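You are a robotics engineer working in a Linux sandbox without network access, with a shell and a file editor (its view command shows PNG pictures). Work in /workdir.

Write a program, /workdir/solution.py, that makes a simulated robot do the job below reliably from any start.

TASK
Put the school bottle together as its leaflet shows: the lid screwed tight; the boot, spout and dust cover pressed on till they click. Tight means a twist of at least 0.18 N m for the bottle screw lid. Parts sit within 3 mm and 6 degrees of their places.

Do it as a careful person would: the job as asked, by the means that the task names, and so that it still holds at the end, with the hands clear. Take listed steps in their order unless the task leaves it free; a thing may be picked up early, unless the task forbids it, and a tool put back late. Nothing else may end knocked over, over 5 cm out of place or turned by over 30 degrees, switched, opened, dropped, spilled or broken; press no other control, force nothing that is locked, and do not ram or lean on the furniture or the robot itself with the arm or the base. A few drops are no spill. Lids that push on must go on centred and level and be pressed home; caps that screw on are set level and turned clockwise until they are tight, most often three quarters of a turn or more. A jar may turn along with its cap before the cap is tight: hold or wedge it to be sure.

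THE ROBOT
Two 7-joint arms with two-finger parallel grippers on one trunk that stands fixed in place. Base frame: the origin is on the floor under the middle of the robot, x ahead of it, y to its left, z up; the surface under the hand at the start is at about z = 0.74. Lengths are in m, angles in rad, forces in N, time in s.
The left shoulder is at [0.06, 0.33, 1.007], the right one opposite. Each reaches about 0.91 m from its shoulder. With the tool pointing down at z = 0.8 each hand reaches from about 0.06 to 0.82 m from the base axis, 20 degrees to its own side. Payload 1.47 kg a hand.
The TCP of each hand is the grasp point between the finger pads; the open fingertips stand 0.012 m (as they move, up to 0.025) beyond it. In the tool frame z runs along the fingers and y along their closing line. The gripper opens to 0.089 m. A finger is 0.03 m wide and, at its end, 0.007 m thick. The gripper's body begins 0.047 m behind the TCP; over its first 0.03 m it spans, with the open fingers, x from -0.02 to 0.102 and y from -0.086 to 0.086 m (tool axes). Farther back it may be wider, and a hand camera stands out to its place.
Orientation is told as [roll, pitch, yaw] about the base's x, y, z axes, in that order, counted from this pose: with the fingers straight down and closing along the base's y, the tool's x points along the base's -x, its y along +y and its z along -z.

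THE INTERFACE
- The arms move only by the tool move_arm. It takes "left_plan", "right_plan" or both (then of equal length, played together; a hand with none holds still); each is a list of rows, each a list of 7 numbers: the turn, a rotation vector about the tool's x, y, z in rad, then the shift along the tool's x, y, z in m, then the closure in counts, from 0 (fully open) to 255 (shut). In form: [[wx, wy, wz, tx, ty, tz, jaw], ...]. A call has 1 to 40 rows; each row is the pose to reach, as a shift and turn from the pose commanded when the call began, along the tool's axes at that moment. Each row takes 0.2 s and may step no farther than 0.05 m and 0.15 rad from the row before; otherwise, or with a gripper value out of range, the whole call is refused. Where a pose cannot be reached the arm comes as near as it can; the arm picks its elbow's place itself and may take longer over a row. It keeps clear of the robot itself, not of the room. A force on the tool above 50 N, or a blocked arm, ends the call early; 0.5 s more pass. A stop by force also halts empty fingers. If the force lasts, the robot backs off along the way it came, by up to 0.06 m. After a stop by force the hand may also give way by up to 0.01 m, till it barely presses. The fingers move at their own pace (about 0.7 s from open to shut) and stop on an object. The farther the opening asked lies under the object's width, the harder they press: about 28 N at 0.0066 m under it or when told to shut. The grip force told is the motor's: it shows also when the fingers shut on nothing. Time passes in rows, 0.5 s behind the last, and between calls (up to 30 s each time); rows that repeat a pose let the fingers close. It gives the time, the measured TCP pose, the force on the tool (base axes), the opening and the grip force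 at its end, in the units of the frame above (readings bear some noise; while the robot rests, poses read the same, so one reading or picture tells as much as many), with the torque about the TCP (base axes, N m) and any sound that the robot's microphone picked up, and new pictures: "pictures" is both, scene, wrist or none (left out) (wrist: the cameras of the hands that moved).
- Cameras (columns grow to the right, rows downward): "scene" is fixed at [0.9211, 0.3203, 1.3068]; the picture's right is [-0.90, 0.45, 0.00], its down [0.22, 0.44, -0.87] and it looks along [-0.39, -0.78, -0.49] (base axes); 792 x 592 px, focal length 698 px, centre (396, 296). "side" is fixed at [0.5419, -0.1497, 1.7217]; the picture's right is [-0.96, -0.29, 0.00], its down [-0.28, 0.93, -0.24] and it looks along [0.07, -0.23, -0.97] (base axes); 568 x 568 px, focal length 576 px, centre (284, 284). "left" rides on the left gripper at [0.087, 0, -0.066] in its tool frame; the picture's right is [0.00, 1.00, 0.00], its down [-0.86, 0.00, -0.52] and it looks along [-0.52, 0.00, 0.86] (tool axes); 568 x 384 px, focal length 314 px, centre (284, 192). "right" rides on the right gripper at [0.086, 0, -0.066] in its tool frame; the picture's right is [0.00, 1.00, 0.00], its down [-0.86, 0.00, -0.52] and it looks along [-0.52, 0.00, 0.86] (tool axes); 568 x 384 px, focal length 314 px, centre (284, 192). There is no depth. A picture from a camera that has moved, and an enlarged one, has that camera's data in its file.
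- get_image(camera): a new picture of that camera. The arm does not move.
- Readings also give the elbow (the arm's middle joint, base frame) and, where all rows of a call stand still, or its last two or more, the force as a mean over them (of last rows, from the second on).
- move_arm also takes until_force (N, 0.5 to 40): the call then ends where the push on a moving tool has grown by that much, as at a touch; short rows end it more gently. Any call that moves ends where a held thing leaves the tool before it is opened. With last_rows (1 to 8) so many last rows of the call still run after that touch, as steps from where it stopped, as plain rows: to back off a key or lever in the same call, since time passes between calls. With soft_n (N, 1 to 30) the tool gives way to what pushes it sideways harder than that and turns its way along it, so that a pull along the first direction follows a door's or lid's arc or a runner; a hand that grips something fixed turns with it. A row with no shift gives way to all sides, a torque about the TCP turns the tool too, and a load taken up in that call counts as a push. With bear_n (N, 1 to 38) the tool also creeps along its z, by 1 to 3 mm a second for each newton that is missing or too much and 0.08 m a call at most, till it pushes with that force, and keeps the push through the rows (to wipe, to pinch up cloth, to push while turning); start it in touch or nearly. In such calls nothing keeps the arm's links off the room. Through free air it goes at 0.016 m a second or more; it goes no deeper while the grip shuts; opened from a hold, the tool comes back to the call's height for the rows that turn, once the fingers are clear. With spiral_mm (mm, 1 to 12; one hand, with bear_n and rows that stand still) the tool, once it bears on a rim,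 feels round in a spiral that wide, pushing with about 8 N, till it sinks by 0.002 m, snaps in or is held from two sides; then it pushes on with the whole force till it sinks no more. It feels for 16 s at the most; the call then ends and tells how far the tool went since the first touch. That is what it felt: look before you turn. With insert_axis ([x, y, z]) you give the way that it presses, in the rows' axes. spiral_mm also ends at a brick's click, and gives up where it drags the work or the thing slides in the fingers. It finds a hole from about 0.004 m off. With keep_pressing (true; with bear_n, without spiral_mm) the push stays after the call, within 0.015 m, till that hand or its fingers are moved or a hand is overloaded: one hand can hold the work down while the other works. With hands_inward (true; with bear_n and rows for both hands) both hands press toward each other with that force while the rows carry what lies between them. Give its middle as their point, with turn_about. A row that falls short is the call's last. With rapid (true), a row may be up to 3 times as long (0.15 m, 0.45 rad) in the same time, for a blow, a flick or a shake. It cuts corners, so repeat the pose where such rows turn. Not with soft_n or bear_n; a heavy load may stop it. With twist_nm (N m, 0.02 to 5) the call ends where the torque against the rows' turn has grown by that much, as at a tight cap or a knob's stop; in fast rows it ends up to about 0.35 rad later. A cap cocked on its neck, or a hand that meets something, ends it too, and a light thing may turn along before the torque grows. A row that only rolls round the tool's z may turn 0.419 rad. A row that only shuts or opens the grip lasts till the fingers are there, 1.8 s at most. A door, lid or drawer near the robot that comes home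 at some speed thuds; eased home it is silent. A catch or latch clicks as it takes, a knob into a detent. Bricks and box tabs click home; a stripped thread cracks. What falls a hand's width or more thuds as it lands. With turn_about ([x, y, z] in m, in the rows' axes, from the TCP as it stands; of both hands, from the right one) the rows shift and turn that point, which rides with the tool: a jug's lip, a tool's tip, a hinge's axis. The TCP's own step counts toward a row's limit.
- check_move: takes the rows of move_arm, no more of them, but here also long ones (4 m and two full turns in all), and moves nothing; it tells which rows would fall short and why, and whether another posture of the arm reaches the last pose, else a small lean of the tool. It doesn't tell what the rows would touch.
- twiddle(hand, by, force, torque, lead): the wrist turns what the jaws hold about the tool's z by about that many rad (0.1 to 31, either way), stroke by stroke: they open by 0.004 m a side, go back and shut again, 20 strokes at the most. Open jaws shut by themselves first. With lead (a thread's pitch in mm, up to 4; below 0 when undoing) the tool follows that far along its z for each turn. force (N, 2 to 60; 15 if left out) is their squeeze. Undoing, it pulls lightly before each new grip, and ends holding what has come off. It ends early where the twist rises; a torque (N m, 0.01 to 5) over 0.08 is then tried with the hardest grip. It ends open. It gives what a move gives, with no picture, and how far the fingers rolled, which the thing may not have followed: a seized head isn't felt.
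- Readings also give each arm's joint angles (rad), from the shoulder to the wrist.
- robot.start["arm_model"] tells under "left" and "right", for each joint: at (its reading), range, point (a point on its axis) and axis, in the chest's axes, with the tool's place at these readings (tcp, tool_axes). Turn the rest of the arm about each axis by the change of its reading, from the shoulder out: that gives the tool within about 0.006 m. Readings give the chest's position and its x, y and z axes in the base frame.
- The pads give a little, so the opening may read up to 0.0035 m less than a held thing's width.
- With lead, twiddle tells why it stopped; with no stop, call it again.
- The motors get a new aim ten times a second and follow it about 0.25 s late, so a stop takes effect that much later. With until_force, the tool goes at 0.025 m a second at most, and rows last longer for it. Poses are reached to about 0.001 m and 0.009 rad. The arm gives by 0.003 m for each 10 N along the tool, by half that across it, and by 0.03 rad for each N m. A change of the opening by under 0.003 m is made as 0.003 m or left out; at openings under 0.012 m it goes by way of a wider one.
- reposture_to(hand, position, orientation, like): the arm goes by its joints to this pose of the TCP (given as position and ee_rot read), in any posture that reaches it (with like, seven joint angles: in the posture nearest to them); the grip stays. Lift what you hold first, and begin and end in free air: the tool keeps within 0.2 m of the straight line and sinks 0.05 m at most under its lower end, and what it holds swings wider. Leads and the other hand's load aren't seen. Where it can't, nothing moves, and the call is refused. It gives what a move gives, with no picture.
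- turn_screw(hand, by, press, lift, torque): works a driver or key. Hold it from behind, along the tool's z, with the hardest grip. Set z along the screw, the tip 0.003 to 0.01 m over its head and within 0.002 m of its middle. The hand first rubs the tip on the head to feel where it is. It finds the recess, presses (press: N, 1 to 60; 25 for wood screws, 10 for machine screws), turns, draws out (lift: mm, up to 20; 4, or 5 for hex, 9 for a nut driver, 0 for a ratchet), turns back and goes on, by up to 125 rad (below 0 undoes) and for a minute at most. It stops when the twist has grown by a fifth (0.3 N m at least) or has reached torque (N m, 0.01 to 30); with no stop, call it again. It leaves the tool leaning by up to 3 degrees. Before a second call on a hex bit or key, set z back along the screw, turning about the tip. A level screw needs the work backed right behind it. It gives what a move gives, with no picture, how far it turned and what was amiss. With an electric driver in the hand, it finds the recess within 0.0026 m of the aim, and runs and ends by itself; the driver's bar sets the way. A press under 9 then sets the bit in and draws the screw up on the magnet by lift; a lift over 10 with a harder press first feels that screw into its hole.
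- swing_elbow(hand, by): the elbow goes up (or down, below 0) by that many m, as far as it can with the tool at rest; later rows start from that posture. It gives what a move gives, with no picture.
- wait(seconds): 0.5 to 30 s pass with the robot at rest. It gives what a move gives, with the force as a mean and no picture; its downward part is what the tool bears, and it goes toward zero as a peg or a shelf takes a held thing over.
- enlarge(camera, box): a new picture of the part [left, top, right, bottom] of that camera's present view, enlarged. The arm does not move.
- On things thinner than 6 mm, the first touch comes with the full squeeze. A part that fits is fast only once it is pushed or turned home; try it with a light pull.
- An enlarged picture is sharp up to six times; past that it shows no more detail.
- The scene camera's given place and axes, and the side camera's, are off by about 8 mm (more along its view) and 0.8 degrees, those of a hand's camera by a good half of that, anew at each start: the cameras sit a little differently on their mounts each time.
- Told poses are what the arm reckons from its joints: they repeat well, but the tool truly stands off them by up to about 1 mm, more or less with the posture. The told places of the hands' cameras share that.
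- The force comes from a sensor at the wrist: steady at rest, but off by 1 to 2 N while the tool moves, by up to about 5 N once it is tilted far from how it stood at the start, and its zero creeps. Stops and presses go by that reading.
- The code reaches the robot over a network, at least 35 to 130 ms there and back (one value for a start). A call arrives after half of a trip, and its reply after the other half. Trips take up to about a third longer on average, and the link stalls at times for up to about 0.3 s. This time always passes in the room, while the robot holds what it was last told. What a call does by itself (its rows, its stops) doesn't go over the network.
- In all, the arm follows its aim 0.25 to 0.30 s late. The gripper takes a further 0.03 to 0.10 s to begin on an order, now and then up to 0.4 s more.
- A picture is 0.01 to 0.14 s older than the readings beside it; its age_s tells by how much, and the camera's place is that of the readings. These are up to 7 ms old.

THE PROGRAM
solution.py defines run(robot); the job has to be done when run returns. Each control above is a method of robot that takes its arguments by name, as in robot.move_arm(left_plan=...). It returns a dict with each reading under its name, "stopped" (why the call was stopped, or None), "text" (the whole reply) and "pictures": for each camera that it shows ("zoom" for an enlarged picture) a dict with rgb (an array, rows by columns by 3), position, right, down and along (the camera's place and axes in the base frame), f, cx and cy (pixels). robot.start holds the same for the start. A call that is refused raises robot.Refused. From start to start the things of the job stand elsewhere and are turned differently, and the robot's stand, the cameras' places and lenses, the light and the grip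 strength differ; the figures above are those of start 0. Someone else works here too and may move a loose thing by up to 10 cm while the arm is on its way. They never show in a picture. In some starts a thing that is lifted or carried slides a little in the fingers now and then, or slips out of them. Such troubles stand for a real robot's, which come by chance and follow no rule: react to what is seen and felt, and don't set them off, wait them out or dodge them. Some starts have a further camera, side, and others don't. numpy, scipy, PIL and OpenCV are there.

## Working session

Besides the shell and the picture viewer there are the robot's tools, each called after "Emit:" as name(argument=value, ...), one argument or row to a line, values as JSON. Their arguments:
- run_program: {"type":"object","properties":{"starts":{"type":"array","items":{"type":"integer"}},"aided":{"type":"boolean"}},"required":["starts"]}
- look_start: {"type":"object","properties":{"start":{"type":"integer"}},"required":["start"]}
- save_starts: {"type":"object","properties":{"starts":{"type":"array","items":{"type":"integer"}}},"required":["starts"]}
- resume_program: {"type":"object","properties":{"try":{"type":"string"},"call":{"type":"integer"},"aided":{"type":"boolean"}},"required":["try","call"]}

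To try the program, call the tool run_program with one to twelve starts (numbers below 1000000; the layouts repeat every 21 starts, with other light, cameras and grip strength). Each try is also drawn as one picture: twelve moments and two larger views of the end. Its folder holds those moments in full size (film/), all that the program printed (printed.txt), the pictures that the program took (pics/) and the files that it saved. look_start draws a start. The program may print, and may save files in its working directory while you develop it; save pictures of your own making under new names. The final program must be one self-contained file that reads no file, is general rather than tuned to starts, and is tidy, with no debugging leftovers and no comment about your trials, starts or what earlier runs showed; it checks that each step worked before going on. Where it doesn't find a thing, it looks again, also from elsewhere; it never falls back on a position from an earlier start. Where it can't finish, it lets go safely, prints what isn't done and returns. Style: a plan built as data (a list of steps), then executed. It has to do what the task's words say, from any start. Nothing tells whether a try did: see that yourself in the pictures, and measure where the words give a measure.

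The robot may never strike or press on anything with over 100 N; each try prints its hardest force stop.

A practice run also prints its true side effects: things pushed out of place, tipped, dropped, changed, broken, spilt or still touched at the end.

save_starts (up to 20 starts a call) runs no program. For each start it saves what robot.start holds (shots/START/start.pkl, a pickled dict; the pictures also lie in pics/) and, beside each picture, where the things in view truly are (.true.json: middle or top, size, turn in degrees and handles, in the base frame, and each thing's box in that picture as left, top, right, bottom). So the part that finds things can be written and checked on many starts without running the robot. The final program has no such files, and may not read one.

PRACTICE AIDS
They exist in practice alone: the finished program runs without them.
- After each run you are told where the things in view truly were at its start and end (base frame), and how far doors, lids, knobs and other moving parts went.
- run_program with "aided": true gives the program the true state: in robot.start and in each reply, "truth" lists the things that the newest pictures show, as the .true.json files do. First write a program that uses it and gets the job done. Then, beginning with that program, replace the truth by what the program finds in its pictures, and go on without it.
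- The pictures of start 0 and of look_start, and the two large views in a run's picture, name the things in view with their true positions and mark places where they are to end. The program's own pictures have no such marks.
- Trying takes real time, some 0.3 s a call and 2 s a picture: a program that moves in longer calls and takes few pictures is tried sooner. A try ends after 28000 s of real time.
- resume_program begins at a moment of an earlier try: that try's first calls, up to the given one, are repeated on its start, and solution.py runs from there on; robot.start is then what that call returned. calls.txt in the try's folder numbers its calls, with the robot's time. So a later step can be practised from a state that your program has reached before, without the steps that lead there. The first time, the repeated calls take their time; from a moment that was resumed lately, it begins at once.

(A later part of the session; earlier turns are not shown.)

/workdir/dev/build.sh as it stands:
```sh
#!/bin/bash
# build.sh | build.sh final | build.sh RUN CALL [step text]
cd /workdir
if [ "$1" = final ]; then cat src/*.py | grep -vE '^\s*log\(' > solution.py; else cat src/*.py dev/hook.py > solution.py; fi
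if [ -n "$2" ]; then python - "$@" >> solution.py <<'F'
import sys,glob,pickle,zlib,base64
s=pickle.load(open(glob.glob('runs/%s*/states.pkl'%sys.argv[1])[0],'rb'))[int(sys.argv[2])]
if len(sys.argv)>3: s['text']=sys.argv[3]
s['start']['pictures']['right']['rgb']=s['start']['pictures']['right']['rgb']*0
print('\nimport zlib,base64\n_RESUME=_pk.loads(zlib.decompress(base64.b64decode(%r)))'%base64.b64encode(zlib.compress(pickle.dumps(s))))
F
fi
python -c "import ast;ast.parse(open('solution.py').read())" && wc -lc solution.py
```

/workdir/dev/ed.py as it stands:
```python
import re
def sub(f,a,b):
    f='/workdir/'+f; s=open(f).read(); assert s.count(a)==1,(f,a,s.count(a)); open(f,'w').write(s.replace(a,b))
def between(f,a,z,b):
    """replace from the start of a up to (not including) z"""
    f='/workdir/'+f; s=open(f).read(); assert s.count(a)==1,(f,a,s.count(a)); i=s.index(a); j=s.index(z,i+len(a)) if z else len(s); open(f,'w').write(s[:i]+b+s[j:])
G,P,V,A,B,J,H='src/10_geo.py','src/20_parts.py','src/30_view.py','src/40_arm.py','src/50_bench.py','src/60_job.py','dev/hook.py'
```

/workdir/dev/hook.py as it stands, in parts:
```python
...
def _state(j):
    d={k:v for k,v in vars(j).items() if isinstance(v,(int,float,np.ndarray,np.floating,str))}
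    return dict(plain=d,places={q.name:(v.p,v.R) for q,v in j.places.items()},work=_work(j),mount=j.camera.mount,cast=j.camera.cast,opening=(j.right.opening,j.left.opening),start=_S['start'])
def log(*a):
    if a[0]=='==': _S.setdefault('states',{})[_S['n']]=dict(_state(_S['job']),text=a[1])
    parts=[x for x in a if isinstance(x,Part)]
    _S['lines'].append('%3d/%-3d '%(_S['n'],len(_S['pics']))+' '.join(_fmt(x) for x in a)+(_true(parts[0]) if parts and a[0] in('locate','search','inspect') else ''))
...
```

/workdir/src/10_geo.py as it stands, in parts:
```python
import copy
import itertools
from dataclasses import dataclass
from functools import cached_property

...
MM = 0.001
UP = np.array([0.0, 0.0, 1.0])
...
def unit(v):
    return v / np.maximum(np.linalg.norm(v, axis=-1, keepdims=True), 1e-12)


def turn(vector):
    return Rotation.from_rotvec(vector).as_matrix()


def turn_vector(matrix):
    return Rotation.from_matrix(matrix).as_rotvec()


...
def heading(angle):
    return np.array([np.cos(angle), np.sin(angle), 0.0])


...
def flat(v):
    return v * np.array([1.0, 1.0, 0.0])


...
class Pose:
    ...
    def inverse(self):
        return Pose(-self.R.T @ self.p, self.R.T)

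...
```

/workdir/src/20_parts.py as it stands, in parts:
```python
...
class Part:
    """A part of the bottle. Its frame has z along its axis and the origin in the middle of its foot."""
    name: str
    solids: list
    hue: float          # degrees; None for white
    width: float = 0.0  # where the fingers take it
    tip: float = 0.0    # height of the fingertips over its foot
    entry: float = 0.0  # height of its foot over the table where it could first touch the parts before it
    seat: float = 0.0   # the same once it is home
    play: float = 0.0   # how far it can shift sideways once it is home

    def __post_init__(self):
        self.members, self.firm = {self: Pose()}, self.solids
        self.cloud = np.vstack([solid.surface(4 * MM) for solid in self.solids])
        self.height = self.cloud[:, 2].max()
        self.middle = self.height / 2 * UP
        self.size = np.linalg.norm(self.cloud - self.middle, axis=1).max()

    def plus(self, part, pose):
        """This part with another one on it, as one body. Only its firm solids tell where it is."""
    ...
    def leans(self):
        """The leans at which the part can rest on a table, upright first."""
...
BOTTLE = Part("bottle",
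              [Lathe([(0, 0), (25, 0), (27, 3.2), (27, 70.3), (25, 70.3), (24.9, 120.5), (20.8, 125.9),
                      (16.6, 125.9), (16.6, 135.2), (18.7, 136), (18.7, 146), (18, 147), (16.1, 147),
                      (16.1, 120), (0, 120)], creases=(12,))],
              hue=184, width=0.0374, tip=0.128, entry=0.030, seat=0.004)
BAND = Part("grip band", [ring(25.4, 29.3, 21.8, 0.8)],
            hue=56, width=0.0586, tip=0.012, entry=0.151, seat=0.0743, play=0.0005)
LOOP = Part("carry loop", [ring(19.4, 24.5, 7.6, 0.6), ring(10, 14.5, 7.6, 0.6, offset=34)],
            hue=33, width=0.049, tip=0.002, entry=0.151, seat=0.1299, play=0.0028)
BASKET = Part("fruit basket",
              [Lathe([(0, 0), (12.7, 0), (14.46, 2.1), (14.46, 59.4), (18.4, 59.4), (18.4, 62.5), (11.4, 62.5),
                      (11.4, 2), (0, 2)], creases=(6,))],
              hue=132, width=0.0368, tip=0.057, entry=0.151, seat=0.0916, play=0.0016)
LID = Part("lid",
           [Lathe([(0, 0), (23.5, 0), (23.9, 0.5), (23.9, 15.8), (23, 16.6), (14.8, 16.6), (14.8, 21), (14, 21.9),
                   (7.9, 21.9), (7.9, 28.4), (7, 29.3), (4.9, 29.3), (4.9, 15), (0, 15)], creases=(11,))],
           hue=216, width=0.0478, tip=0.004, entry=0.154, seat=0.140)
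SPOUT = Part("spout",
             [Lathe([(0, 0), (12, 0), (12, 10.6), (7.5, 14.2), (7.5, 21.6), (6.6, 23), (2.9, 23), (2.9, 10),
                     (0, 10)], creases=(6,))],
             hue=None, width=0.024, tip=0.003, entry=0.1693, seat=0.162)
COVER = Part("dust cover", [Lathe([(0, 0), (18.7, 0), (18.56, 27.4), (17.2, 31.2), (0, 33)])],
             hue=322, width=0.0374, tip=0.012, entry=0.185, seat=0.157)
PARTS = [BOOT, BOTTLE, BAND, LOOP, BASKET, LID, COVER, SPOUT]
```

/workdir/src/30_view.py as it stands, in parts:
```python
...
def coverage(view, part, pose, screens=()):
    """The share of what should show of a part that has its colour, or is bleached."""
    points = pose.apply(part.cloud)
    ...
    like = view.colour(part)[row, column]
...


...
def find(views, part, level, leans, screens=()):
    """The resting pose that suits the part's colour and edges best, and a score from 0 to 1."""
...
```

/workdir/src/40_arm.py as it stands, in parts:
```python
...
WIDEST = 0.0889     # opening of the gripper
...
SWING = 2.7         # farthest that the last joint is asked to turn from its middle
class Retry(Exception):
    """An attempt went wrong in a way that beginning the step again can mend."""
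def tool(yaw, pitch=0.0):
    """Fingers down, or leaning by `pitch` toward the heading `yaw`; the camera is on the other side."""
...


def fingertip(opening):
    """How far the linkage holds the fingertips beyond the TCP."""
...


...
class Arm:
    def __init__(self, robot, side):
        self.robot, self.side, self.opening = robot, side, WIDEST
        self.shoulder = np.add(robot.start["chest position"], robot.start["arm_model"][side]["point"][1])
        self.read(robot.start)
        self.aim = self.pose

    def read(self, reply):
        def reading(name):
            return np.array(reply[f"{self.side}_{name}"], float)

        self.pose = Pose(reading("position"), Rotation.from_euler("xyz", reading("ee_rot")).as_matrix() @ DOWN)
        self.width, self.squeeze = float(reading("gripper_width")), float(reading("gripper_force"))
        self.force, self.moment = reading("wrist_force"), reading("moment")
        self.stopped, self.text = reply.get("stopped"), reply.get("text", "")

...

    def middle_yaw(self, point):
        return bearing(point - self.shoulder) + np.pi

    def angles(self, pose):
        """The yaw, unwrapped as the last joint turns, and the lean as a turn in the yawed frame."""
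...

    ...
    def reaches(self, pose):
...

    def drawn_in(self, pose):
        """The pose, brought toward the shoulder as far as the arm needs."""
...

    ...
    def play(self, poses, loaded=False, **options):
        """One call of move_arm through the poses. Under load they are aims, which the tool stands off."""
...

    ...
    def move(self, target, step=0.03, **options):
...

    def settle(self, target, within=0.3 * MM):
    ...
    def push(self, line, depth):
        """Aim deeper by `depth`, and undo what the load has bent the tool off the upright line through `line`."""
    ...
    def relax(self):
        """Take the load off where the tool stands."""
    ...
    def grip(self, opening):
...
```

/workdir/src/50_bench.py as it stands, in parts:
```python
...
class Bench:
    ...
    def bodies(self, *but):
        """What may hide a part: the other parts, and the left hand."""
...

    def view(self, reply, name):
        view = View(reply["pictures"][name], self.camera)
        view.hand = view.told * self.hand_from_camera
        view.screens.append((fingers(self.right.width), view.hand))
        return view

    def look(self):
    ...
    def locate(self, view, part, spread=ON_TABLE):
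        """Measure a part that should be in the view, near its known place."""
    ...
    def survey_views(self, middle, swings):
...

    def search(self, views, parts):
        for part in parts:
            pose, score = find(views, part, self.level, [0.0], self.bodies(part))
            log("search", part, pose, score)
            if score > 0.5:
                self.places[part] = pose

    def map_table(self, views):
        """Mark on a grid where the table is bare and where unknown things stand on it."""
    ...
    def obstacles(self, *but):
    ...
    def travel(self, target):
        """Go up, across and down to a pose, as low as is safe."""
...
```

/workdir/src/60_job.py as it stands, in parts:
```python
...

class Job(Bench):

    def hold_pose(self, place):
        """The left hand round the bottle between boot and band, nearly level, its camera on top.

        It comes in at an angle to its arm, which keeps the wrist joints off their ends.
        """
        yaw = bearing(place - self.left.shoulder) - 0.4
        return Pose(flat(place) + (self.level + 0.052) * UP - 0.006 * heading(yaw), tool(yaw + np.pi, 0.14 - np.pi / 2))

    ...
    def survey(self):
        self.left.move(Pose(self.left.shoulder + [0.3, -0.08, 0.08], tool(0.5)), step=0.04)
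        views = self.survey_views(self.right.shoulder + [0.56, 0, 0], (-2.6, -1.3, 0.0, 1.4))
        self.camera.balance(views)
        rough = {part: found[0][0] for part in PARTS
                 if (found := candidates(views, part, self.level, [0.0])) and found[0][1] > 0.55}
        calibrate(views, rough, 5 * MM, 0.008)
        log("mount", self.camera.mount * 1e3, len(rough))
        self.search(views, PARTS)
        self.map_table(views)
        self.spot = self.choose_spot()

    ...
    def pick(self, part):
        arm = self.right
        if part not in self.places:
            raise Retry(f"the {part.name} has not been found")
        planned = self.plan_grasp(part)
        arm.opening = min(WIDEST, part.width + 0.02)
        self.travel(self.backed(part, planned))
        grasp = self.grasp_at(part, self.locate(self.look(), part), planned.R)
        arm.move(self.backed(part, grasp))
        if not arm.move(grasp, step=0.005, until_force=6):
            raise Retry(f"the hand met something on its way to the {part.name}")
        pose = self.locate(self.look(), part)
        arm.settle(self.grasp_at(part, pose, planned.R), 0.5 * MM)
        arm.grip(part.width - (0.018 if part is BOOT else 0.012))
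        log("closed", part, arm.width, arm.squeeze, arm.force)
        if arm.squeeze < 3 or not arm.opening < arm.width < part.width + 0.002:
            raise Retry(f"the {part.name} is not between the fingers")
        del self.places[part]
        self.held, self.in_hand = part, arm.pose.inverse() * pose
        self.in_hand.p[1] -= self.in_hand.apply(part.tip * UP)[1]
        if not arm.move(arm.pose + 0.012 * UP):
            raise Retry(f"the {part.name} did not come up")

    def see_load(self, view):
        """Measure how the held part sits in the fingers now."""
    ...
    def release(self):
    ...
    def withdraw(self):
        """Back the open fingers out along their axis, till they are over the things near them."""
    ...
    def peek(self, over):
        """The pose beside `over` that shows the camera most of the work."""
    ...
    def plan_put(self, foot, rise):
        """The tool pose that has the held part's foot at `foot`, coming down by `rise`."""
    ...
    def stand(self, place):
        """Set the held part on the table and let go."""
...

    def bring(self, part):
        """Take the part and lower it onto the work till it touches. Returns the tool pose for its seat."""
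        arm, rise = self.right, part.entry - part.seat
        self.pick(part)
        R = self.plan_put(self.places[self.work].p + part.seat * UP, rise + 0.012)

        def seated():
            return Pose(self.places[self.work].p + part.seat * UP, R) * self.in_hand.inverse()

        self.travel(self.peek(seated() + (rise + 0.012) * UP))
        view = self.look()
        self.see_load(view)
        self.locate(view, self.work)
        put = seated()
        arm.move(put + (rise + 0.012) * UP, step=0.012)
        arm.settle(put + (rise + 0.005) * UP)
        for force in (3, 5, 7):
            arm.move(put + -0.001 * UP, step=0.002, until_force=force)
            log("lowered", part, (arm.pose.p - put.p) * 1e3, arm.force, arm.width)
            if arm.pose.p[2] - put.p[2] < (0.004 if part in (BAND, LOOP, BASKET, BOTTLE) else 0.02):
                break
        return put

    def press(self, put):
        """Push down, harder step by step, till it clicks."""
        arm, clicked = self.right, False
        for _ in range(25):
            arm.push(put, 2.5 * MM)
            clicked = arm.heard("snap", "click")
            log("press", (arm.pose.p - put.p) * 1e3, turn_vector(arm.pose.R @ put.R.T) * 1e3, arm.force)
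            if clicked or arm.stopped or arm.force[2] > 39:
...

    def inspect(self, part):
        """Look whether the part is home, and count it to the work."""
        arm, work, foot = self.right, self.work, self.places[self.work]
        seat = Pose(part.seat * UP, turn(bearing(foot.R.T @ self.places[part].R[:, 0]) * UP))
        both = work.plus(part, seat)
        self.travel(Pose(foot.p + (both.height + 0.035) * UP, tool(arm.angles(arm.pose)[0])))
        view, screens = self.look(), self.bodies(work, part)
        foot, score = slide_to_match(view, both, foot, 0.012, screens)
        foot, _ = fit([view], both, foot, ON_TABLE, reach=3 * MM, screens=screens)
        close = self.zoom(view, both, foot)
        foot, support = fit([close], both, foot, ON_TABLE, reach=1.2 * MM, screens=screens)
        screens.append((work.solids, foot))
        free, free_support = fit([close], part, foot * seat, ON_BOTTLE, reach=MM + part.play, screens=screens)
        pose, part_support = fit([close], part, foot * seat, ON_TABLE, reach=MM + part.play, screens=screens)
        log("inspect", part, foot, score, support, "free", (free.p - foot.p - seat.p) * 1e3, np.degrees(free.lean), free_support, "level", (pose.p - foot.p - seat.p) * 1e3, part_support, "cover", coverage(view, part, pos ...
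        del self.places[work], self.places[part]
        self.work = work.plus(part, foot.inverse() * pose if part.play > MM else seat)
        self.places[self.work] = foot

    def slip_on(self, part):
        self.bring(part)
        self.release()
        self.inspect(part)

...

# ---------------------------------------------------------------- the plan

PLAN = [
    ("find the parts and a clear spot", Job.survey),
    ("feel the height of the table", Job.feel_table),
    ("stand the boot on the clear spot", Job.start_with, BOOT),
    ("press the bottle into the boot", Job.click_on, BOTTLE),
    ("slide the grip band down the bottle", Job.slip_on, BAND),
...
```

View /workdir/runs/023_start4/film.png

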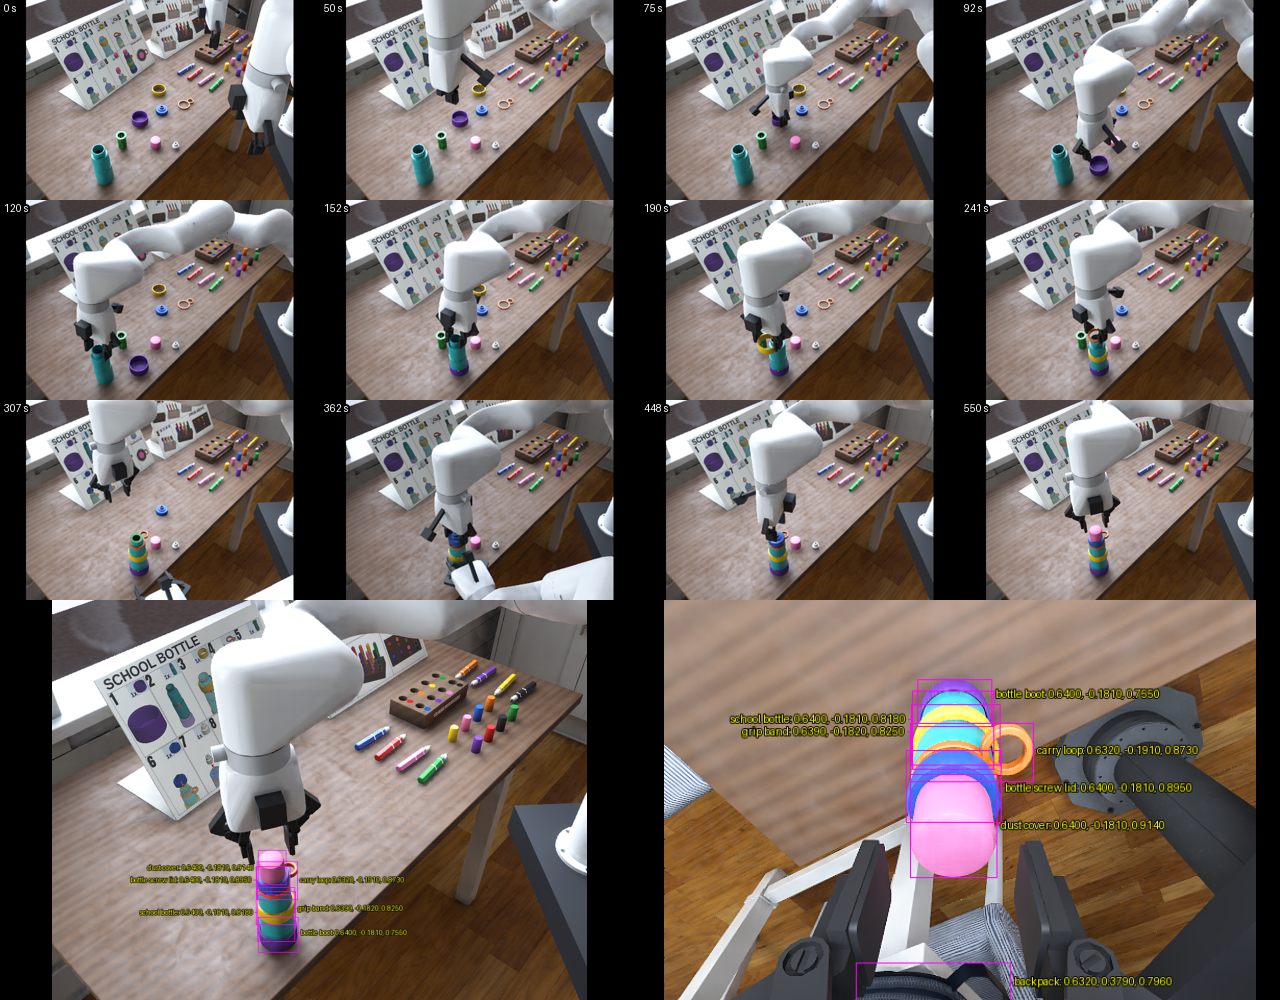

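```bash
cd /workdir; cat > solution.py <<'E'
def run(robot):
    j=255*(1-.0358/.0889); t=0
    for k in range(45):
        r=robot.move_arm(right_plan=[[0,0,.02,0,0,0,j]]*2); t+=.02
        if abs(r['right_moment'][2])>.04 or k%8==0: print('%.2f'%t,r['right_ee_rot'][2],r['right_moment'][2],r['left_moment'][2],r['right_wrist_force'][2],r['stopped'],r.get('heard'))
        if r['right_moment'][2]>.9: break
    for k in range(4):
        r=robot.move_arm(right_plan=[[0,0,-.02,0,0,0,j]]*2); t-=.02
        print('%.2f'%t,r['right_ee_rot'][2],r['right_moment'][2],r['left_moment'][2],r['right_wrist_force'][2],r['stopped'],r.get('heard'))
E
```

```text
(no output)
```

Emit:
resume_program(
  try="023_start4",
  call=277,
)

```text
start 4: the program ran to its end; ended at 473 s after 42 calls; force stops 0; side effects: kid bottle is still touched; kid lid is still touched; picture: runs/024_start4/film.png
truly, at the start (base frame, m): bottle boot middle [0.638, -0.386, 0.755], turned -122.0 degrees; grip band middle [0.558, -0.552, 0.751], turned -66.0 degrees; carry loop middle [0.452, -0.471, 0.744], turned -145.0 degrees; fruit basket insert middle [0.698, -0.271, 0.771], turned -61.0 degrees; school bottle middle [0.747, -0.152, 0.813], turned -116.0 degrees; bottle screw lid middle [0.552, -0.434, 0.755], turned -120.0 degrees; drinking spout middle [0.514, -0.258, 0.752], turned -111.0 degrees; dust cover middle [0.583, -0.27, 0.757], turned -129.0 degrees; green felt marker middle [0.302, -0.588, 0.748], turned -41.0 degrees; pink felt marker middle [0.338, -0.624, 0.748], turned -48.0 degrees; red felt marker middle [0.382, -0.669, 0.748], turned -43.0 degrees; blue felt marker middle [0.419, -0.705, 0.748], turned -49.0 degrees; yellow marker cap middle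 [0.238, -0.692, 0.759], turned -45.0 degrees; purple marker cap middle [0.194, -0.648, 0.759], turned -45.0 degrees; pink marker cap middle [0.198, -0.731, 0.759], turned -45.0 degrees; red marker cap middle [0.154, -0.687, 0.759], turned -45.0 degrees
truly, at the end (base frame, m): bottle boot middle [0.64, -0.18, 0.755], turned -90.0 degrees; grip band middle [0.639, -0.181, 0.825], turned -27.0 degrees; carry loop middle [0.631, -0.19, 0.873], turned -128.0 degrees; fruit basket insert middle [0.639, -0.181, 0.863], turned -69.0 degrees; school bottle middle [0.639, -0.181, 0.818], turned -115.0 degrees; bottle screw lid middle [0.639, -0.181, 0.895], turned 89.0 degrees; drinking spout middle [0.514, -0.258, 0.752], turned -111.0 degrees; dust cover middle [0.583, -0.27, 0.757], turned -129.0 degrees
0.02 -2.705 0.12 0.05 1.7 None None
0.04 -2.726 0.1 0.05 0.4 None None
0.06 -2.747 0.26 -0.12 0.8 None None
0.08 -2.765 0.1 0.04 0.1 None None
0.10 -2.782 0.22 -0.07 0.2 None None
0.12 -2.798 0.33 -0.22 0.3 None None
0.14 -2.819 0.54 -0.4 0.4 None None
0.16 -2.834 0.57 -0.47 0.5 None None
0.18 -2.852 0.56 -0.44 0.6 None None
0.20 -2.868 0.72 -0.62 0.6 None None
0.22 -2.888 0.82 -0.7 0.6 None None
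0.24 -2.904 0.82 -0.67 0.4 None None
0.26 -2.923 0.86 -0.77 0.4 None None
0.28 -2.941 0.9 -0.77 0.3 None None
0.30 -2.964 0.8 -0.7 0.4 None None
0.32 -2.986 0.89 -0.74 0.6 None None
0.34 -3.004 0.87 -0.77 0.2 None None
0.36 -3.021 0.88 -0.76 0.3 None None
0.38 -3.049 0.74 -0.61 0.8 None None
0.40 -3.074 0.68 -0.57 0.4 None None
0.42 -3.091 0.63 -0.54 0.5 None None
0.44 -3.11 0.63 -0.53 0.4 None None
0.46 -3.131 0.61 -0.52 0.4 None None
0.48 3.129 0.51 -0.4 0.9 None None
0.50 3.11 0.57 -0.48 0.5 None None
0.52 3.089 0.52 -0.43 0.4 None None
0.54 3.07 0.51 -0.4 0.4 None None
0.56 3.042 0.44 -0.33 0.5 None None
0.58 3.028 0.43 -0.34 0.3 None None
0.60 3.002 0.42 -0.32 0.5 None None
0.62 2.984 0.5 -0.38 1.0 None None
0.64 2.964 0.5 -0.42 0.4 None None
0.66 2.946 0.53 -0.4 0.3 None None
0.68 2.927 0.56 -0.43 0.7 None None
0.70 2.909 0.58 -0.44 0.6 None None
0.72 2.894 0.65 -0.48 0.9 None None
0.74 2.878 0.81 -0.67 0.5 None None
0.76 2.859 0.96 -0.82 0.6 None None
0.74 2.868 0.47 -0.37 0.5 None None
0.72 2.875 0.14 -0.06 0.6 None None
0.70 2.885 -0.14 0.23 0.4 None None
0.68 2.897 -0.27 0.34 0.4 None None
```

```bash
cd /workdir/dev; python - <<'E'
from ed import *
sub(P,'''    play: float = 0.0   # how far it can shift sideways once it is home
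''','''    play: float = 0.0   # how far it can shift sideways once it is home
    short: float = 0.004  # how far over its seat it may stop when lowered gently
''')
sub(P,'seat=0.0916, play=0.0016','seat=0.0916, play=0.0016, short=0.006')
sub(P,'entry=0.154, seat=0.140','entry=0.154, seat=0.140, short=0.009')
sub(P,'entry=0.185, seat=0.157','entry=0.185, seat=0.157, short=0.003')
between(A,'''        self.stopped, self.text = reply''','''    def middle_yaw''','''        self.stopped = reply.get("stopped")
        self.sounds += re.findall("snap|click|pop|crack", str(reply.get("heard")))

''')
sub(A,'self.robot, self.side, self.opening = robot, side, WIDEST','self.robot, self.side, self.opening, self.sounds = robot, side, WIDEST, []')
sub(G,'import itertools\n','import itertools\nimport re\n')
sub(B,'''    def search(self, views, parts):
        for part in parts:
            pose, score = find(views, part, self.level, [0.0], self.bodies(part))
            log("search", part, pose, score)
            if score > 0.5:
                self.places[part] = pose
''','''    def loose(self):
        """The parts that are still to go on."""
        return [part for part in PARTS if not self.work or part not in self.work.members]

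    def search(self, views):
        """Find afresh the work and the loose parts, however they lie."""
        self.places = {}
        for part in [self.work] * bool(self.work) + self.loose():
            pose, score = find(views, part, self.level, [0.0], self.bodies())
            if score < 0.7 and part is not self.work:
                other, other_score = find(views, part, self.level, part.leans[1:], self.bodies())
                if other_score > score + 0.05:
                    pose, score = other, other_score
            log("search", part, pose, score)
            if score > 0.4:
                self.places[part] = pose
''')
sub(J,'self.search(views, PARTS)','self.search(views)')
sub(J,'''        self.left.move(Pose(self.left.shoulder + [0.3, -0.08, 0.08], tool(0.5)), step=0.04)
        views = self''','''        self.park_left()
        views = self''')
between(J,'    def bring(self','    def inspect','''    def bring(self, part):
        """Take the part and lower it gently onto the work. Returns the tool pose for its seat."""
        arm, rise = self.right, part.entry - part.seat + 0.012
        self.pick(part)
        offsets = [0 * UP, 0 * UP] + [1.5 * MM * heading(angle) for angle in np.radians([0, 180, 60, 240, 120, 300])]
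        for offset in offsets:
            R = self.plan_put(self.place(self.work).p + part.seat * UP, rise)
            self.travel(self.peek(Pose(self.places[self.work].p + (part.seat + rise) * UP, R) * self.in_hand.inverse()))
            view = self.look()
            self.see_load(view)
            put = Pose(self.locate(view, self.work).p + part.seat * UP + offset, R) * self.in_hand.inverse()
            arm.move(put + rise * UP, step=0.012)
            arm.settle(put + (rise - 0.007) * UP)
            for force in (3, 5, 7):
                arm.move(put + -MM * UP, step=0.002, until_force=force)
                log("lowered", part, (arm.pose.p - put.p) * 1e3, arm.force, arm.width)
                if arm.pose.p[2] - put.p[2] < part.short:
                    return put
            arm.move(put + rise * UP, step=0.004)
        raise Retry(f"the {part.name} does not go on")

    def overlook(self, work):
        """Look down on the work from just over it."""
        arm, foot = self.right, self.place(self.work)
        over = [Pose(foot.p + (work.height + 0.035) * UP, tool(arm.middle_yaw(foot.p) + swing))
                for swing in np.clip(arm.swing(arm.pose), -2.5, 2.5) + np.array([0])]
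        self.travel(arm.drawn_in(over[0]))
        return self.look()

''')
sub(J,'''        self.travel(Pose(foot.p + (both.height + 0.035) * UP, tool(arm.angles(arm.pose)[0])))
        view, screens = self.look(), self.bodies(work, part)
''','''        view, screens = self.overlook(both), self.bodies(work, part)
''')
sub(J,'arm, work, foot = self.right, self.work, self.places[self.work]','work, foot = self.work, self.places[self.work]')
sub(J,'''        del self.places[work], self.places[part]
''','''        off = np.linalg.norm((pose.p - foot.p)[:2]) - part.play
        if part_support < 0.4 or off > 2 * MM or coverage(view, part, pose, screens) < 0.35:
            raise Retry(f"the {part.name} is not in its place")
        del self.places[work], self.places[part]
''')
between(J,'    def slip_on','# ---------------------------------------------------------------- the plan','''    def put_on(self, part):
        self.bring(part)
        self.release()
        self.inspect(part)

    def press(self, part):
        """Push on the top of the work with the fingertips, harder step by step, till the part clicks."""
        arm, work = self.right, self.work
        foot = self.locate(self.overlook(work), work)
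        arm.grip(0.027 if part is BOTTLE else 0.0)
        home = Pose(foot.p + (work.height + fingertip(arm.opening)) * UP, tool(arm.angles(arm.pose)[0]))
        arm.settle(home + 0.007 * UP)
        if arm.move(home + -0.003 * UP, step=0.0015, until_force=3):
            raise Retry(f"the fingertips missed the {part.name}")
        arm.sounds.clear()
        for _ in range(30):
            arm.push(home, 2.5 * MM)
            log("press", (arm.pose.p - home.p) * 1e3, turn_vector(arm.pose.R @ home.R.T) * 1e3, arm.force)
            if arm.sounds or arm.stopped or arm.force[2] > 41:
                break
        arm.relax()
        arm.move(home + 0.015 * UP, step=0.005)
        if arm.sounds[-1:] not in (["snap"], ["click"]):
            raise Retry(f"the {part.name} did not click home")

    # ---- the lid

    def park_left(self):
        self.left.move(Pose(self.left.shoulder + [0.3, -0.08, 0.08], tool(0.5)), step=0.04)
        self.holding = False

    def hold_bottle(self):
        arm, grasp = self.left, self.hold_pose(self.place(self.work).p)
        back = -unit(flat(grasp.axis))
        self.travel(self.right.drawn_in(self.right.pose + (0.06 * UP - 0.11 * back)))
        self.holding = True
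        arm.move(grasp + 0.12 * back + 0.2 * UP)
        if not arm.move(grasp + 0.09 * back, step=0.02):
            raise Retry("the left hand met something")
        grasp = self.hold_pose(self.locate(self.overlook(self.work), self.work).p)
        if not arm.move(grasp, step=0.005, until_force=8):
            raise Retry("the left hand met something")
        arm.settle(grasp, 0.5 * MM)
        arm.grip(0.04)
        log("left", (arm.pose.p - grasp.p) * 1e3, arm.width, arm.squeeze, arm.force)
        if not 0.049 < arm.width < 0.057:
            raise Retry("the left hand has not got the bottle")

    def let_go_bottle(self):
        arm, back = self.left, -unit(flat(self.left.pose.axis))
        if self.holding:
            arm.grip(WIDEST)
            arm.move(arm.pose + 0.1 * back, step=0.015)
            arm.move(arm.pose + 0.03 * back + 0.2 * UP)
            self.park_left()

    def stroke(self, axis):
        """Turn the lid clockwise as far as the wrist goes. Returns the angle, and whether it got tight."""
        arm, start = self.right, self.right.swing(self.right.pose)

        def turned(angles):
            poses = (arm.aim.turned(turn(-angle * UP), axis) + -LEAD * angle * UP for angle in angles)
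            return list(itertools.takewhile(lambda pose: arm.reaches(pose) and arm.swing(pose) > -SWING, poses))

        while poses := turned(0.05 * np.arange(1, 37)):
            arm.play(poses, loaded=True, twist_nm=0.13)
            log("turn", start - arm.swing(arm.pose), arm.pose.p * 1e3, arm.force, arm.moment, bool(arm.stopped))
            for _ in range(8 if arm.stopped else 0):
                arm.play((turned([0.02]) or [arm.aim]) * 2, loaded=True)
                log("tighten", arm.moment)
                if arm.moment[2] > TIGHT:
                    return start - arm.swing(arm.pose), True
        return start - arm.swing(arm.pose), False

    def screw_on(self, part):
        arm = self.right
        self.hold_bottle()
        put, axis, total = self.bring(part), self.places[self.work].p, 0.0
        for _ in range(6):
            if arm.force[2] < 7:
                arm.push(put, 2 * MM)
        for _ in range(7):
            angle, tight = self.stroke(axis)
            total += angle
            arm.relax()
            if tight:
                break
            arm.grip(part.width + 0.01)
            again = Pose(flat(axis) + arm.pose.p[2] * UP, tool(arm.middle_yaw(axis) + 2.6))
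            arm.move(again)
            arm.settle(again)
            arm.grip(part.width - 0.012)
            log("regrip", arm.width, arm.force, arm.moment)
            self.in_hand = arm.pose.inverse() * Pose(axis + part.seat * UP)
        log("screwed", total, tight)
        self.release()
        self.inspect(part)

    # ---- when something has gone wrong

    def free_hands(self):
        arm = self.right
        if self.held and arm.squeeze > 3:
            self.stand(self.free_place())
        self.held = None
        arm.grip(min(WIDEST, arm.width + 0.012))
        self.withdraw()
        self.let_go_bottle()

    def free_place(self):
        room = cv2.distanceTransform(self.bare, cv2.DIST_L2, 5) * self.cell
        points = self.grid[room > 0.05]
        points = points[np.linalg.norm(flat(points - self.right.shoulder), axis=1) < 0.62]
        things = np.vstack([self.obstacles()[::20], self.clutter, self.spot])
        gaps = np.linalg.norm(flat(points[:, None] - things), axis=2).min(1)
        return points[np.argmax(np.minimum(gaps, 0.1) - 0.05 * np.linalg.norm(points - self.spot, axis=1))]

    def regroup(self):
        self.free_hands()
        self.right.opening = WIDEST
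        views = self.survey_views(self.right.shoulder + [0.56, 0, 0], (-2.6, -1.3, 0.0, 1.4))
        self.search(views)
        self.map_table(views)

    def retire(self):
        self.free_hands()
        self.travel(self.right.drawn_in(Pose(self.right.shoulder + [0.4, -0.05, 0.06], tool(0))))


''')
sub(J,'''        if part not in self.places:
            raise Retry(f"the {part.name} has not been found")
        planned''','''        if self.place(part).lean > 0.2:
            raise Retry(f"the {part.name} is not upright")
        planned''')
sub(J,'class Job(Bench):\n','''LEAD = 0.37 * MM    # how far the lid sinks for each radian
TIGHT = 0.3         # N m to tighten it to


class Job(Bench):
    holding = False
''')
sub(B,'''    def view(self, reply''','''    def place(self, part):
        if part not in self.places:
            raise Retry(f"the {part.name} has not been found")
        return self.places[part]

    def view(self, reply''')
between(J,'    ("press the bottle into the boot"',None,'''    ("set the bottle in the boot", Job.put_on, BOTTLE),
    ("press the bottle into the boot", Job.press, BOTTLE),
    ("slide the grip band down the bottle", Job.put_on, BAND),
    ("lay the carry loop round the neck", Job.put_on, LOOP),
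    ("hang the fruit basket in the mouth", Job.put_on, BASKET),
    ("screw the lid tight", Job.screw_on, LID),
    ("let go of the bottle", Job.let_go_bottle),
    ("set the spout on the lid", Job.put_on, SPOUT),
    ("press the spout home", Job.press, SPOUT),
    ("set the dust cover over the spout", Job.put_on, COVER),
    ("press the dust cover home", Job.press, COVER),
    ("take the hands clear", Job.retire),
]
ATTEMPTS = 3


def run(robot):
    job = Job(robot)
    for number, (text, action, *arguments) in enumerate(PLAN):
        log("==", text)
        for attempt in range(ATTEMPTS):
            try:
                if attempt:
                    job.regroup()
                action(job, *arguments)
                break
            except (Retry, robot.Refused) as trouble:
                print(f"{text}: {trouble}")
                log("RETRY", str(trouble))
        else:
            print("not done: " + "; ".join(step[0] for step in PLAN[number:]))
            return


''')
sub(H,"if isinstance(v,(int,float,np.ndarray,np.floating,str))","if isinstance(v,(bool,int,float,np.ndarray,np.floating,str))")
E
cd ..; dev/build.sh; grep -h heard runs/00[7-9]*/printed.txt runs/01*/printed.txt | head -n 3
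```

```text
 1379 67510 solution.py
bear 30        t 35.9 [ 0.6416 -0.3856  0.895 ] [-0.007 -0.016  0.62 ] w 0.0375 28.0 F [-7.2  0.6 28.3] M [0.28 0.21 0.07]  ['heard: snap']
bear 18        t 178.2 [ 0.6398 -0.3881  0.9342] [-0.004 -0.004  0.604] w 0.024 27.8 F [-0.2 -1.7 10.2] M [0.11 0.   0.01]  ['heard: snap', 'stops so far: 2, the hardest at 56 N']
bear 30        t 182.7 [ 0.642  -0.389   0.9318] [-0.011 -0.014  0.605] w 0.024 27.9 F [-2.7  0.2 29.4] M [0.17 0.08 0.01]  ['heard: pop', 'stops so far: 2, the hardest at 56 N']
```

Emit:
run_program(
  starts=[1,2,3],
  aided=true,
)

```text
start 1: the program ran to its end; ended at 589 s after 392 calls; force stops 0; side effects: none; picture: runs/025_start1/film.png
truly, at the start (base frame, m): bottle boot middle [0.612, -0.397, 0.755], turned -155.0 degrees; grip band middle [0.633, -0.585, 0.751], turned -23.0 degrees; carry loop middle [0.499, -0.345, 0.744], turned -120.0 degrees; fruit basket insert middle [0.724, -0.258, 0.771], turned -24.0 degrees; school bottle middle [0.755, -0.161, 0.813], turned -118.0 degrees; bottle screw lid middle [0.501, -0.486, 0.755], turned -133.0 degrees; drinking spout middle [0.556, -0.273, 0.752], turned -118.0 degrees; dust cover middle [0.684, -0.346, 0.757], turned -113.0 degrees; green felt marker middle [0.302, -0.588, 0.748], turned -41.0 degrees; pink felt marker middle [0.338, -0.624, 0.748], turned -48.0 degrees; red felt marker middle [0.383, -0.668, 0.748], turned -43.0 degrees; blue felt marker middle [0.419, -0.705, 0.748], turned -49.0 degrees; marker box middle [0.643, 0.388, 0.923], turned -51.0 degrees; yellow marker cap middle [0.238, -0.691, 0.759], turned -45.0 degrees; purple marker cap middle [0.194, -0.648, 0.759], turned -45.0 degrees
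truly, at the end (base frame, m): bottle boot middle [0.388, -0.423, 0.755], turned -164.0 degrees; grip band middle [0.389, -0.424, 0.825], turned -16.0 degrees; carry loop middle [0.379, -0.429, 0.873], turned -154.0 degrees; fruit basket insert middle [0.388, -0.424, 0.862], turned -38.0 degrees; school bottle middle [0.388, -0.423, 0.817], turned -148.0 degrees; bottle screw lid middle [0.388, -0.423, 0.895], turned -38.0 degrees; drinking spout middle [0.388, -0.423, 0.914], turned -143.0 degrees; dust cover middle [0.388, -0.423, 0.914], turned -128.0 degrees; marker box middle [0.643, 0.388, 0.923], turned -51.0 degrees; two-dozen pencil box middle [0.656, 0.413, 0.949], turned -51.0 degrees; pencil pouch middle [0.683, 0.435, 0.937], turned -51.0 degrees; packed supply bin middle [0.673, 0.43, 0.906], turned -51.0 degrees; green felt marker middle [0.302, -0.588, 0.748], turned -41.0 degrees; pink felt marker middle [0.338, -0.624, 0.748], turned -48.0 degrees; red felt marker middle [0.383, -0.668, 0.748], turned -43.0 degrees; backpack middle [0.632, 0.379, 0.796], turned 135.0 degrees

start 2: the program ran to its end; ended at 721 s after 437 calls; force stops 0; side effects: none; picture: runs/025_start2/film.png
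truly, at the start (base frame, m): bottle boot middle [0.612, -0.411, 0.755], turned -118.0 degrees; grip band middle [0.542, -0.486, 0.751], turned -13.0 degrees; carry loop middle [0.429, -0.412, 0.744], turned -95.0 degrees; fruit basket insert middle [0.734, -0.311, 0.771], turned -58.0 degrees; school bottle middle [0.694, -0.155, 0.813], turned -113.0 degrees; bottle screw lid middle [0.672, -0.487, 0.755], turned -119.0 degrees; drinking spout middle [0.652, -0.296, 0.752], turned -119.0 degrees; dust cover middle [0.558, -0.291, 0.757], turned -133.0 degrees; green felt marker middle [0.302, -0.588, 0.748], turned -41.0 degrees; pink felt marker middle [0.338, -0.624, 0.748], turned -48.0 degrees; red felt marker middle [0.382, -0.669, 0.748], turned -43.0 degrees; purple marker cap middle [0.194, -0.648, 0.759], turned -45.0 degrees; yellow marker cap middle [0.238, -0.692, 0.759], turned -45.0 degrees; blue felt marker middle [0.419, -0.705, 0.748], turned -49.0 degrees; red marker cap middle [0.154, -0.687, 0.759], turned -45.0 degrees; pink marker cap middle [0.198, -0.731, 0.759], turned -45.0 degrees
truly, at the end (base frame, m): bottle boot middle [0.683, -0.239, 0.755], turned -45.0 degrees; grip band middle [0.684, -0.239, 0.825], turned 11.0 degrees; carry loop middle [0.676, -0.248, 0.873], turned -127.0 degrees; fruit basket insert middle [0.683, -0.239, 0.862], turned -57.0 degrees; school bottle middle [0.683, -0.239, 0.818], turned -119.0 degrees; bottle screw lid middle [0.683, -0.239, 0.895], turned 55.0 degrees; drinking spout middle [0.684, -0.239, 0.915], turned -114.0 degrees; dust cover middle [0.558, -0.291, 0.757], turned -133.0 degrees; packed supply bin middle [0.673, 0.43, 0.906], turned -51.0 degrees; backpack middle [0.632, 0.379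, 0.796], turned 135.0 degrees
set the bottle in the boot: the boot is not where it was
set the spout on the lid: the spout is not in its place
set the spout on the lid: the spout has not been found
set the spout on the lid: the spout is not upright
not done: set the spout on the lid; press the spout home; set the dust cover over the spout; press the dust cover home; take the hands clear

start 3: the program ran to its end; ended at 283 s after 209 calls; force stops 2, the hardest at 104 N; side effects: kid bottle is still touched; kid loop is still touched; kid basket is still touched; picture: runs/025_start3/film.png
truly, at the start (base frame, m): bottle boot middle [0.701, -0.393, 0.755], turned -102.0 degrees; grip band middle [0.569, -0.544, 0.751], turned -15.0 degrees; carry loop middle [0.463, -0.422, 0.744], turned -127.0 degrees; fruit basket insert middle [0.773, -0.277, 0.771], turned -55.0 degrees; school bottle middle [0.864, -0.217, 0.813], turned -163.0 degrees; bottle screw lid middle [0.613, -0.429, 0.755], turned -139.0 degrees; drinking spout middle [0.697, -0.247, 0.752], turned -122.0 degrees; dust cover middle [0.508, -0.314, 0.757], turned -152.0 degrees; green felt marker middle [0.302, -0.588, 0.748], turned -41.0 degrees; pink felt marker middle [0.338, -0.624, 0.748], turned -48.0 degrees; red felt marker middle [0.382, -0.669, 0.748], turned -43.0 degrees; blue felt marker middle [0.419, -0.705, 0.748], turned -49.0 degrees; yellow marker cap middle [0.238, -0.692, 0.759], turned -45.0 degrees; purple marker cap middle [0.194, -0.648, 0.759], turned -45.0 degrees; pink marker cap middle [0.198, -0.731, 0.759], turned -45.0 degrees; red marker cap middle [0.154, -0.687, 0.759], turned -45.0 degrees
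truly, at the end (base frame, m): bottle boot middle [0.64, -0.309, 0.764], turned -100.0 degrees; grip band middle [0.64, -0.309, 0.835], turned 10.0 degrees; carry loop middle [0.629, -0.315, 0.882], turned -143.0 degrees; fruit basket insert middle [0.639, -0.309, 0.872], turned -58.0 degrees; school bottle middle [0.639, -0.309, 0.827], turned -170.0 degrees; bottle screw lid middle [0.613, -0.429, 0.755], turned -139.0 degrees; drinking spout middle [0.697, -0.247, 0.752], turned -122.0 degrees; dust cover middle [0.508, -0.314, 0.757], turned -152.0 degrees; school bottle leaflet middle [0.866, -0.6, 0.873], turned -131.0 degrees; packed supply bin middle [0.673, 0.43, 0.906], turned -51.0 degrees; backpack middle [0.632, 0.379, 0.796], turned 135.0 degrees
hang the fruit basket in the mouth: the assembled bottle is not where it was
hang the fruit basket in the mouth: the hand was stopped on its way: stopped in row 5 (right hand): the force on the tool passed its limit at 61 N (the readings are from after the stop); the commanded pose is now the measured one
hang the fruit basket in the mouth: the hand was stopped on its way: stopped in row 3 (right hand): the force on the tool passed its limit at 104 N (the readings are from after the stop); the commanded pose is now the measured one
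not done: hang the fruit basket in the mouth; screw the lid tight; let go of the bottle; set the spout on the lid; press the spout home; set the dust cover over the spout; press the dust cover home; take the hands clear
```

```bash
cd /workdir; echo S3; grep -nE 'RETRY|!|spot|mount|search|load|stand' runs/025_start3/log.txt | cut -c1-200 | tail -n 22; grep -B4 -m1 RETRY runs/025_start3/log.txt | cut -c1-200; echo S2; grep -B2 RETRY runs/025_start2/log.txt | cut -c1-220; echo S1; grep -E 'spot|turn|tighten|screwed|!|left' runs/025_start1/log.txt | cut -c1-150
```

```text
S3
5: 13/4   search grip band [568.8 -545.0 740.0] 0.83 T[569 -544 740] tilt 0
6: 13/4   search carry loop [469.4 -412.9 740.0] 0.67 T[470 -412 740] tilt 0
7: 13/4   search fruit basket [773.2 -276.8 740.0] 0.84 T[773 -277 740] tilt 0
8: 13/4   search lid [613.2 -429.4 740.0] 0.87 T[613 -429 740] tilt 0
9: 13/4   search dust cover [507.0 -314.6 740.0] 0.81 T[508 -314 740] tilt 0
10: 13/4   search spout [697.6 -246.2 740.0] 0.78 T[697 -247 740] tilt 0
11: 13/4   spot [0.60 -0.22 0.74] 0.0852
14: 19/4   == stand the boot on the clear spot
19: 37/8   stand [-0.15 -0.79 0.01] 0.0476
20: 54/14  mount [-1.6 2.0 -2.9 1.7 -5.0 -0.3]
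27: 75/20  load bottle [-0.81 0.19 0.31] [0.01 0.11 0.00] [-0.73 0.15 0.02] [0.04 0.01 0.02] 0.87 0.85 0.95 0.95
39:103/25     ! heard: snap
41:104/25     ! stopped in row 6 (right hand): the held thing left the tool; the commanded pose is now the measured one
47:126/31  load grip band [0.15 0.21 -0.64] [0.05 0.62 -0.00] [-0.50 0.25 -0.00] [0.16 0.03 0.00] 0.77 0.72 0.90 0.93
56:158/40  load carry loop [-0.65 0.24 0.10] [-0.14 0.04 0.00] [-0.56 0.24 0.00] [-0.09 -0.02 0.00] 0.82 0.81 0.79 0.78
65:191/49  load fruit basket [-0.31 0.66 0.17] [-0.43 -0.03 -0.04] [-0.13 0.66 0.00] [-0.42 0.00 -0.04] 0.99 0.99 0.76 0.75
70:204/52  load fruit basket [-0.62 0.12 -0.04] [-0.11 -0.57 -0.00] [-0.14 0.11 -0.00] [-0.12 -0.02 -0.01] 0.98 0.95 0.79 0.78
72:205/53  RETRY the assembled bottle is not where it was
73:207/53     ! stopped in row 5 (right hand): the force on the tool passed its limit at 61 N (the readings are from after the stop); the commanded pose is now the measured one
74:207/53  RETRY the hand was stopped on its way: stopped in row 5 (right hand): the force on the tool passed its limit at 61 N (the readings are from after the stop); the comma
75:209/53     ! stopped in row 3 (right hand): the force on the tool passed its limit at 104 N (the readings are from after the stop); the commanded pose is now the measured on
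76:209/53  RETRY the hand was stopped on its way: stopped in row 3 (right hand): the force on the tool passed its limit at 104 N (the readings are from after the stop); the comm
196/50  lowered fruit basket [0.5 0.3 56.0] [0.50 -0.10 -0.40] 0.0364
197/50  lowered fruit basket [0.9 0.3 55.6] [0.50 -0.50 -0.40] 0.0364
204/52  load fruit basket [-0.62 0.12 -0.04] [-0.11 -0.57 -0.00] [-0.14 0.11 -0.00] [-0.12 -0.02 -0.01] 0.98 0.95 0.79 0.78
205/53  locate assembled bottle [584.5 -232.7 739.5] 0.0110 0.0758 T[561 -242 760] tilt 0
205/53  RETRY the assembled bottle is not where it was
S2
 79/20  load bottle [0.01 -0.57 -0.44] [1.24 -0.10 0.00] [-0.07 -0.58 -0.01] [1.23 0.05 0.00] 0.94 0.93 0.93 0.93
 80/21  locate boot [595.8 -211.8 739.4] 0.0000 0.0004 T[682 -237 740] tilt 0
 80/21  RETRY the boot is not where it was
--
399/87  lowered spout [-0.23 0.34 1.07] [-0.80 1.10 1.00] 0.0232
407/89  inspect spout [679.7 -241.5 739.4] 0.73 0.75 free [0.11 0.83 1.95] 0.60 1.00 level [0.54 2.49 0.00] 0.81 cover 0.96 T[684 -239 903] tilt 0
407/89  RETRY the spout is not in its place
--
422/93  search dust cover [632.9 -866.4 739.4] 0.54 T[558 -291 740] tilt 0
422/93  search spout [368.0 -596.9 739.4] 0.35 T[684 -239 903] tilt 0
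422/93  RETRY the spout has not been found
--
437/97  search dust cover [558.3 -295.3 739.4] 0.57 T[558 -291 740] tilt 0
437/97  search spout [680.0 -37.2 751.4] lean 90.0 0.47 T[684 -239 903] tilt 0
437/97  RETRY the spout is not upright
S1
  0/0   == find the parts and a clear spot
 14/4   spot [0.39 -0.42 0.74] 0.13
 21/4   == stand the boot on the clear spot
 98/25     ! heard: snap
217/54  left [-0.21 -0.31 0.17] 0.0528 27.40 [-0.40 -0.10 -0.20]
250/61  turn 1.79 [389.6 -421.7 911.9] [-1.4 2.9 7.8] [0.30 0.15 0.01] False
251/61  turn 3.59 [389.5 -421.2 911.1] [-1.4 2.9 10.7] [0.18 0.43 0.02] False
252/61  turn 4.90 [390.1 -421.2 910.1] [-1.0 3.2 8.6] [0.34 0.02 0.03] False
262/61  turn 1.79 [389.1 -421.2 911.8] [1.30 0.00 0.20] [-0.02 0.11 0.02] False
263/61  turn 3.60 [389.0 -420.5 910.8] [1.40 -0.20 0.10] [0.11 0.08 0.01] False
264/61  turn 5.25 [389.7 -421.2 910.2] [1.70 0.00 -0.20] [0.11 0.10 0.00] False
272/61  turn 1.80 [388.9 -420.6 910.1] [0.70 -0.50 0.20] [0.23 0.14 0.00] False
273/61     ! stopped in row 19 (right hand): the torque grew by the amount asked; the commanded pose is now the measured one
273/61  turn 2.64 [388.9 -421.1 909.7] [0.00 0.30 0.00] [0.00 0.03 -0.27] True
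274/61  tighten [0.08 0.07 0.12]
275/61  tighten [0.10 0.05 0.34]
276/61  screwed 12.80 True
334/74     ! heard: snap, pop
335/74     ! heard: snap
386/85     ! heard: snap
```

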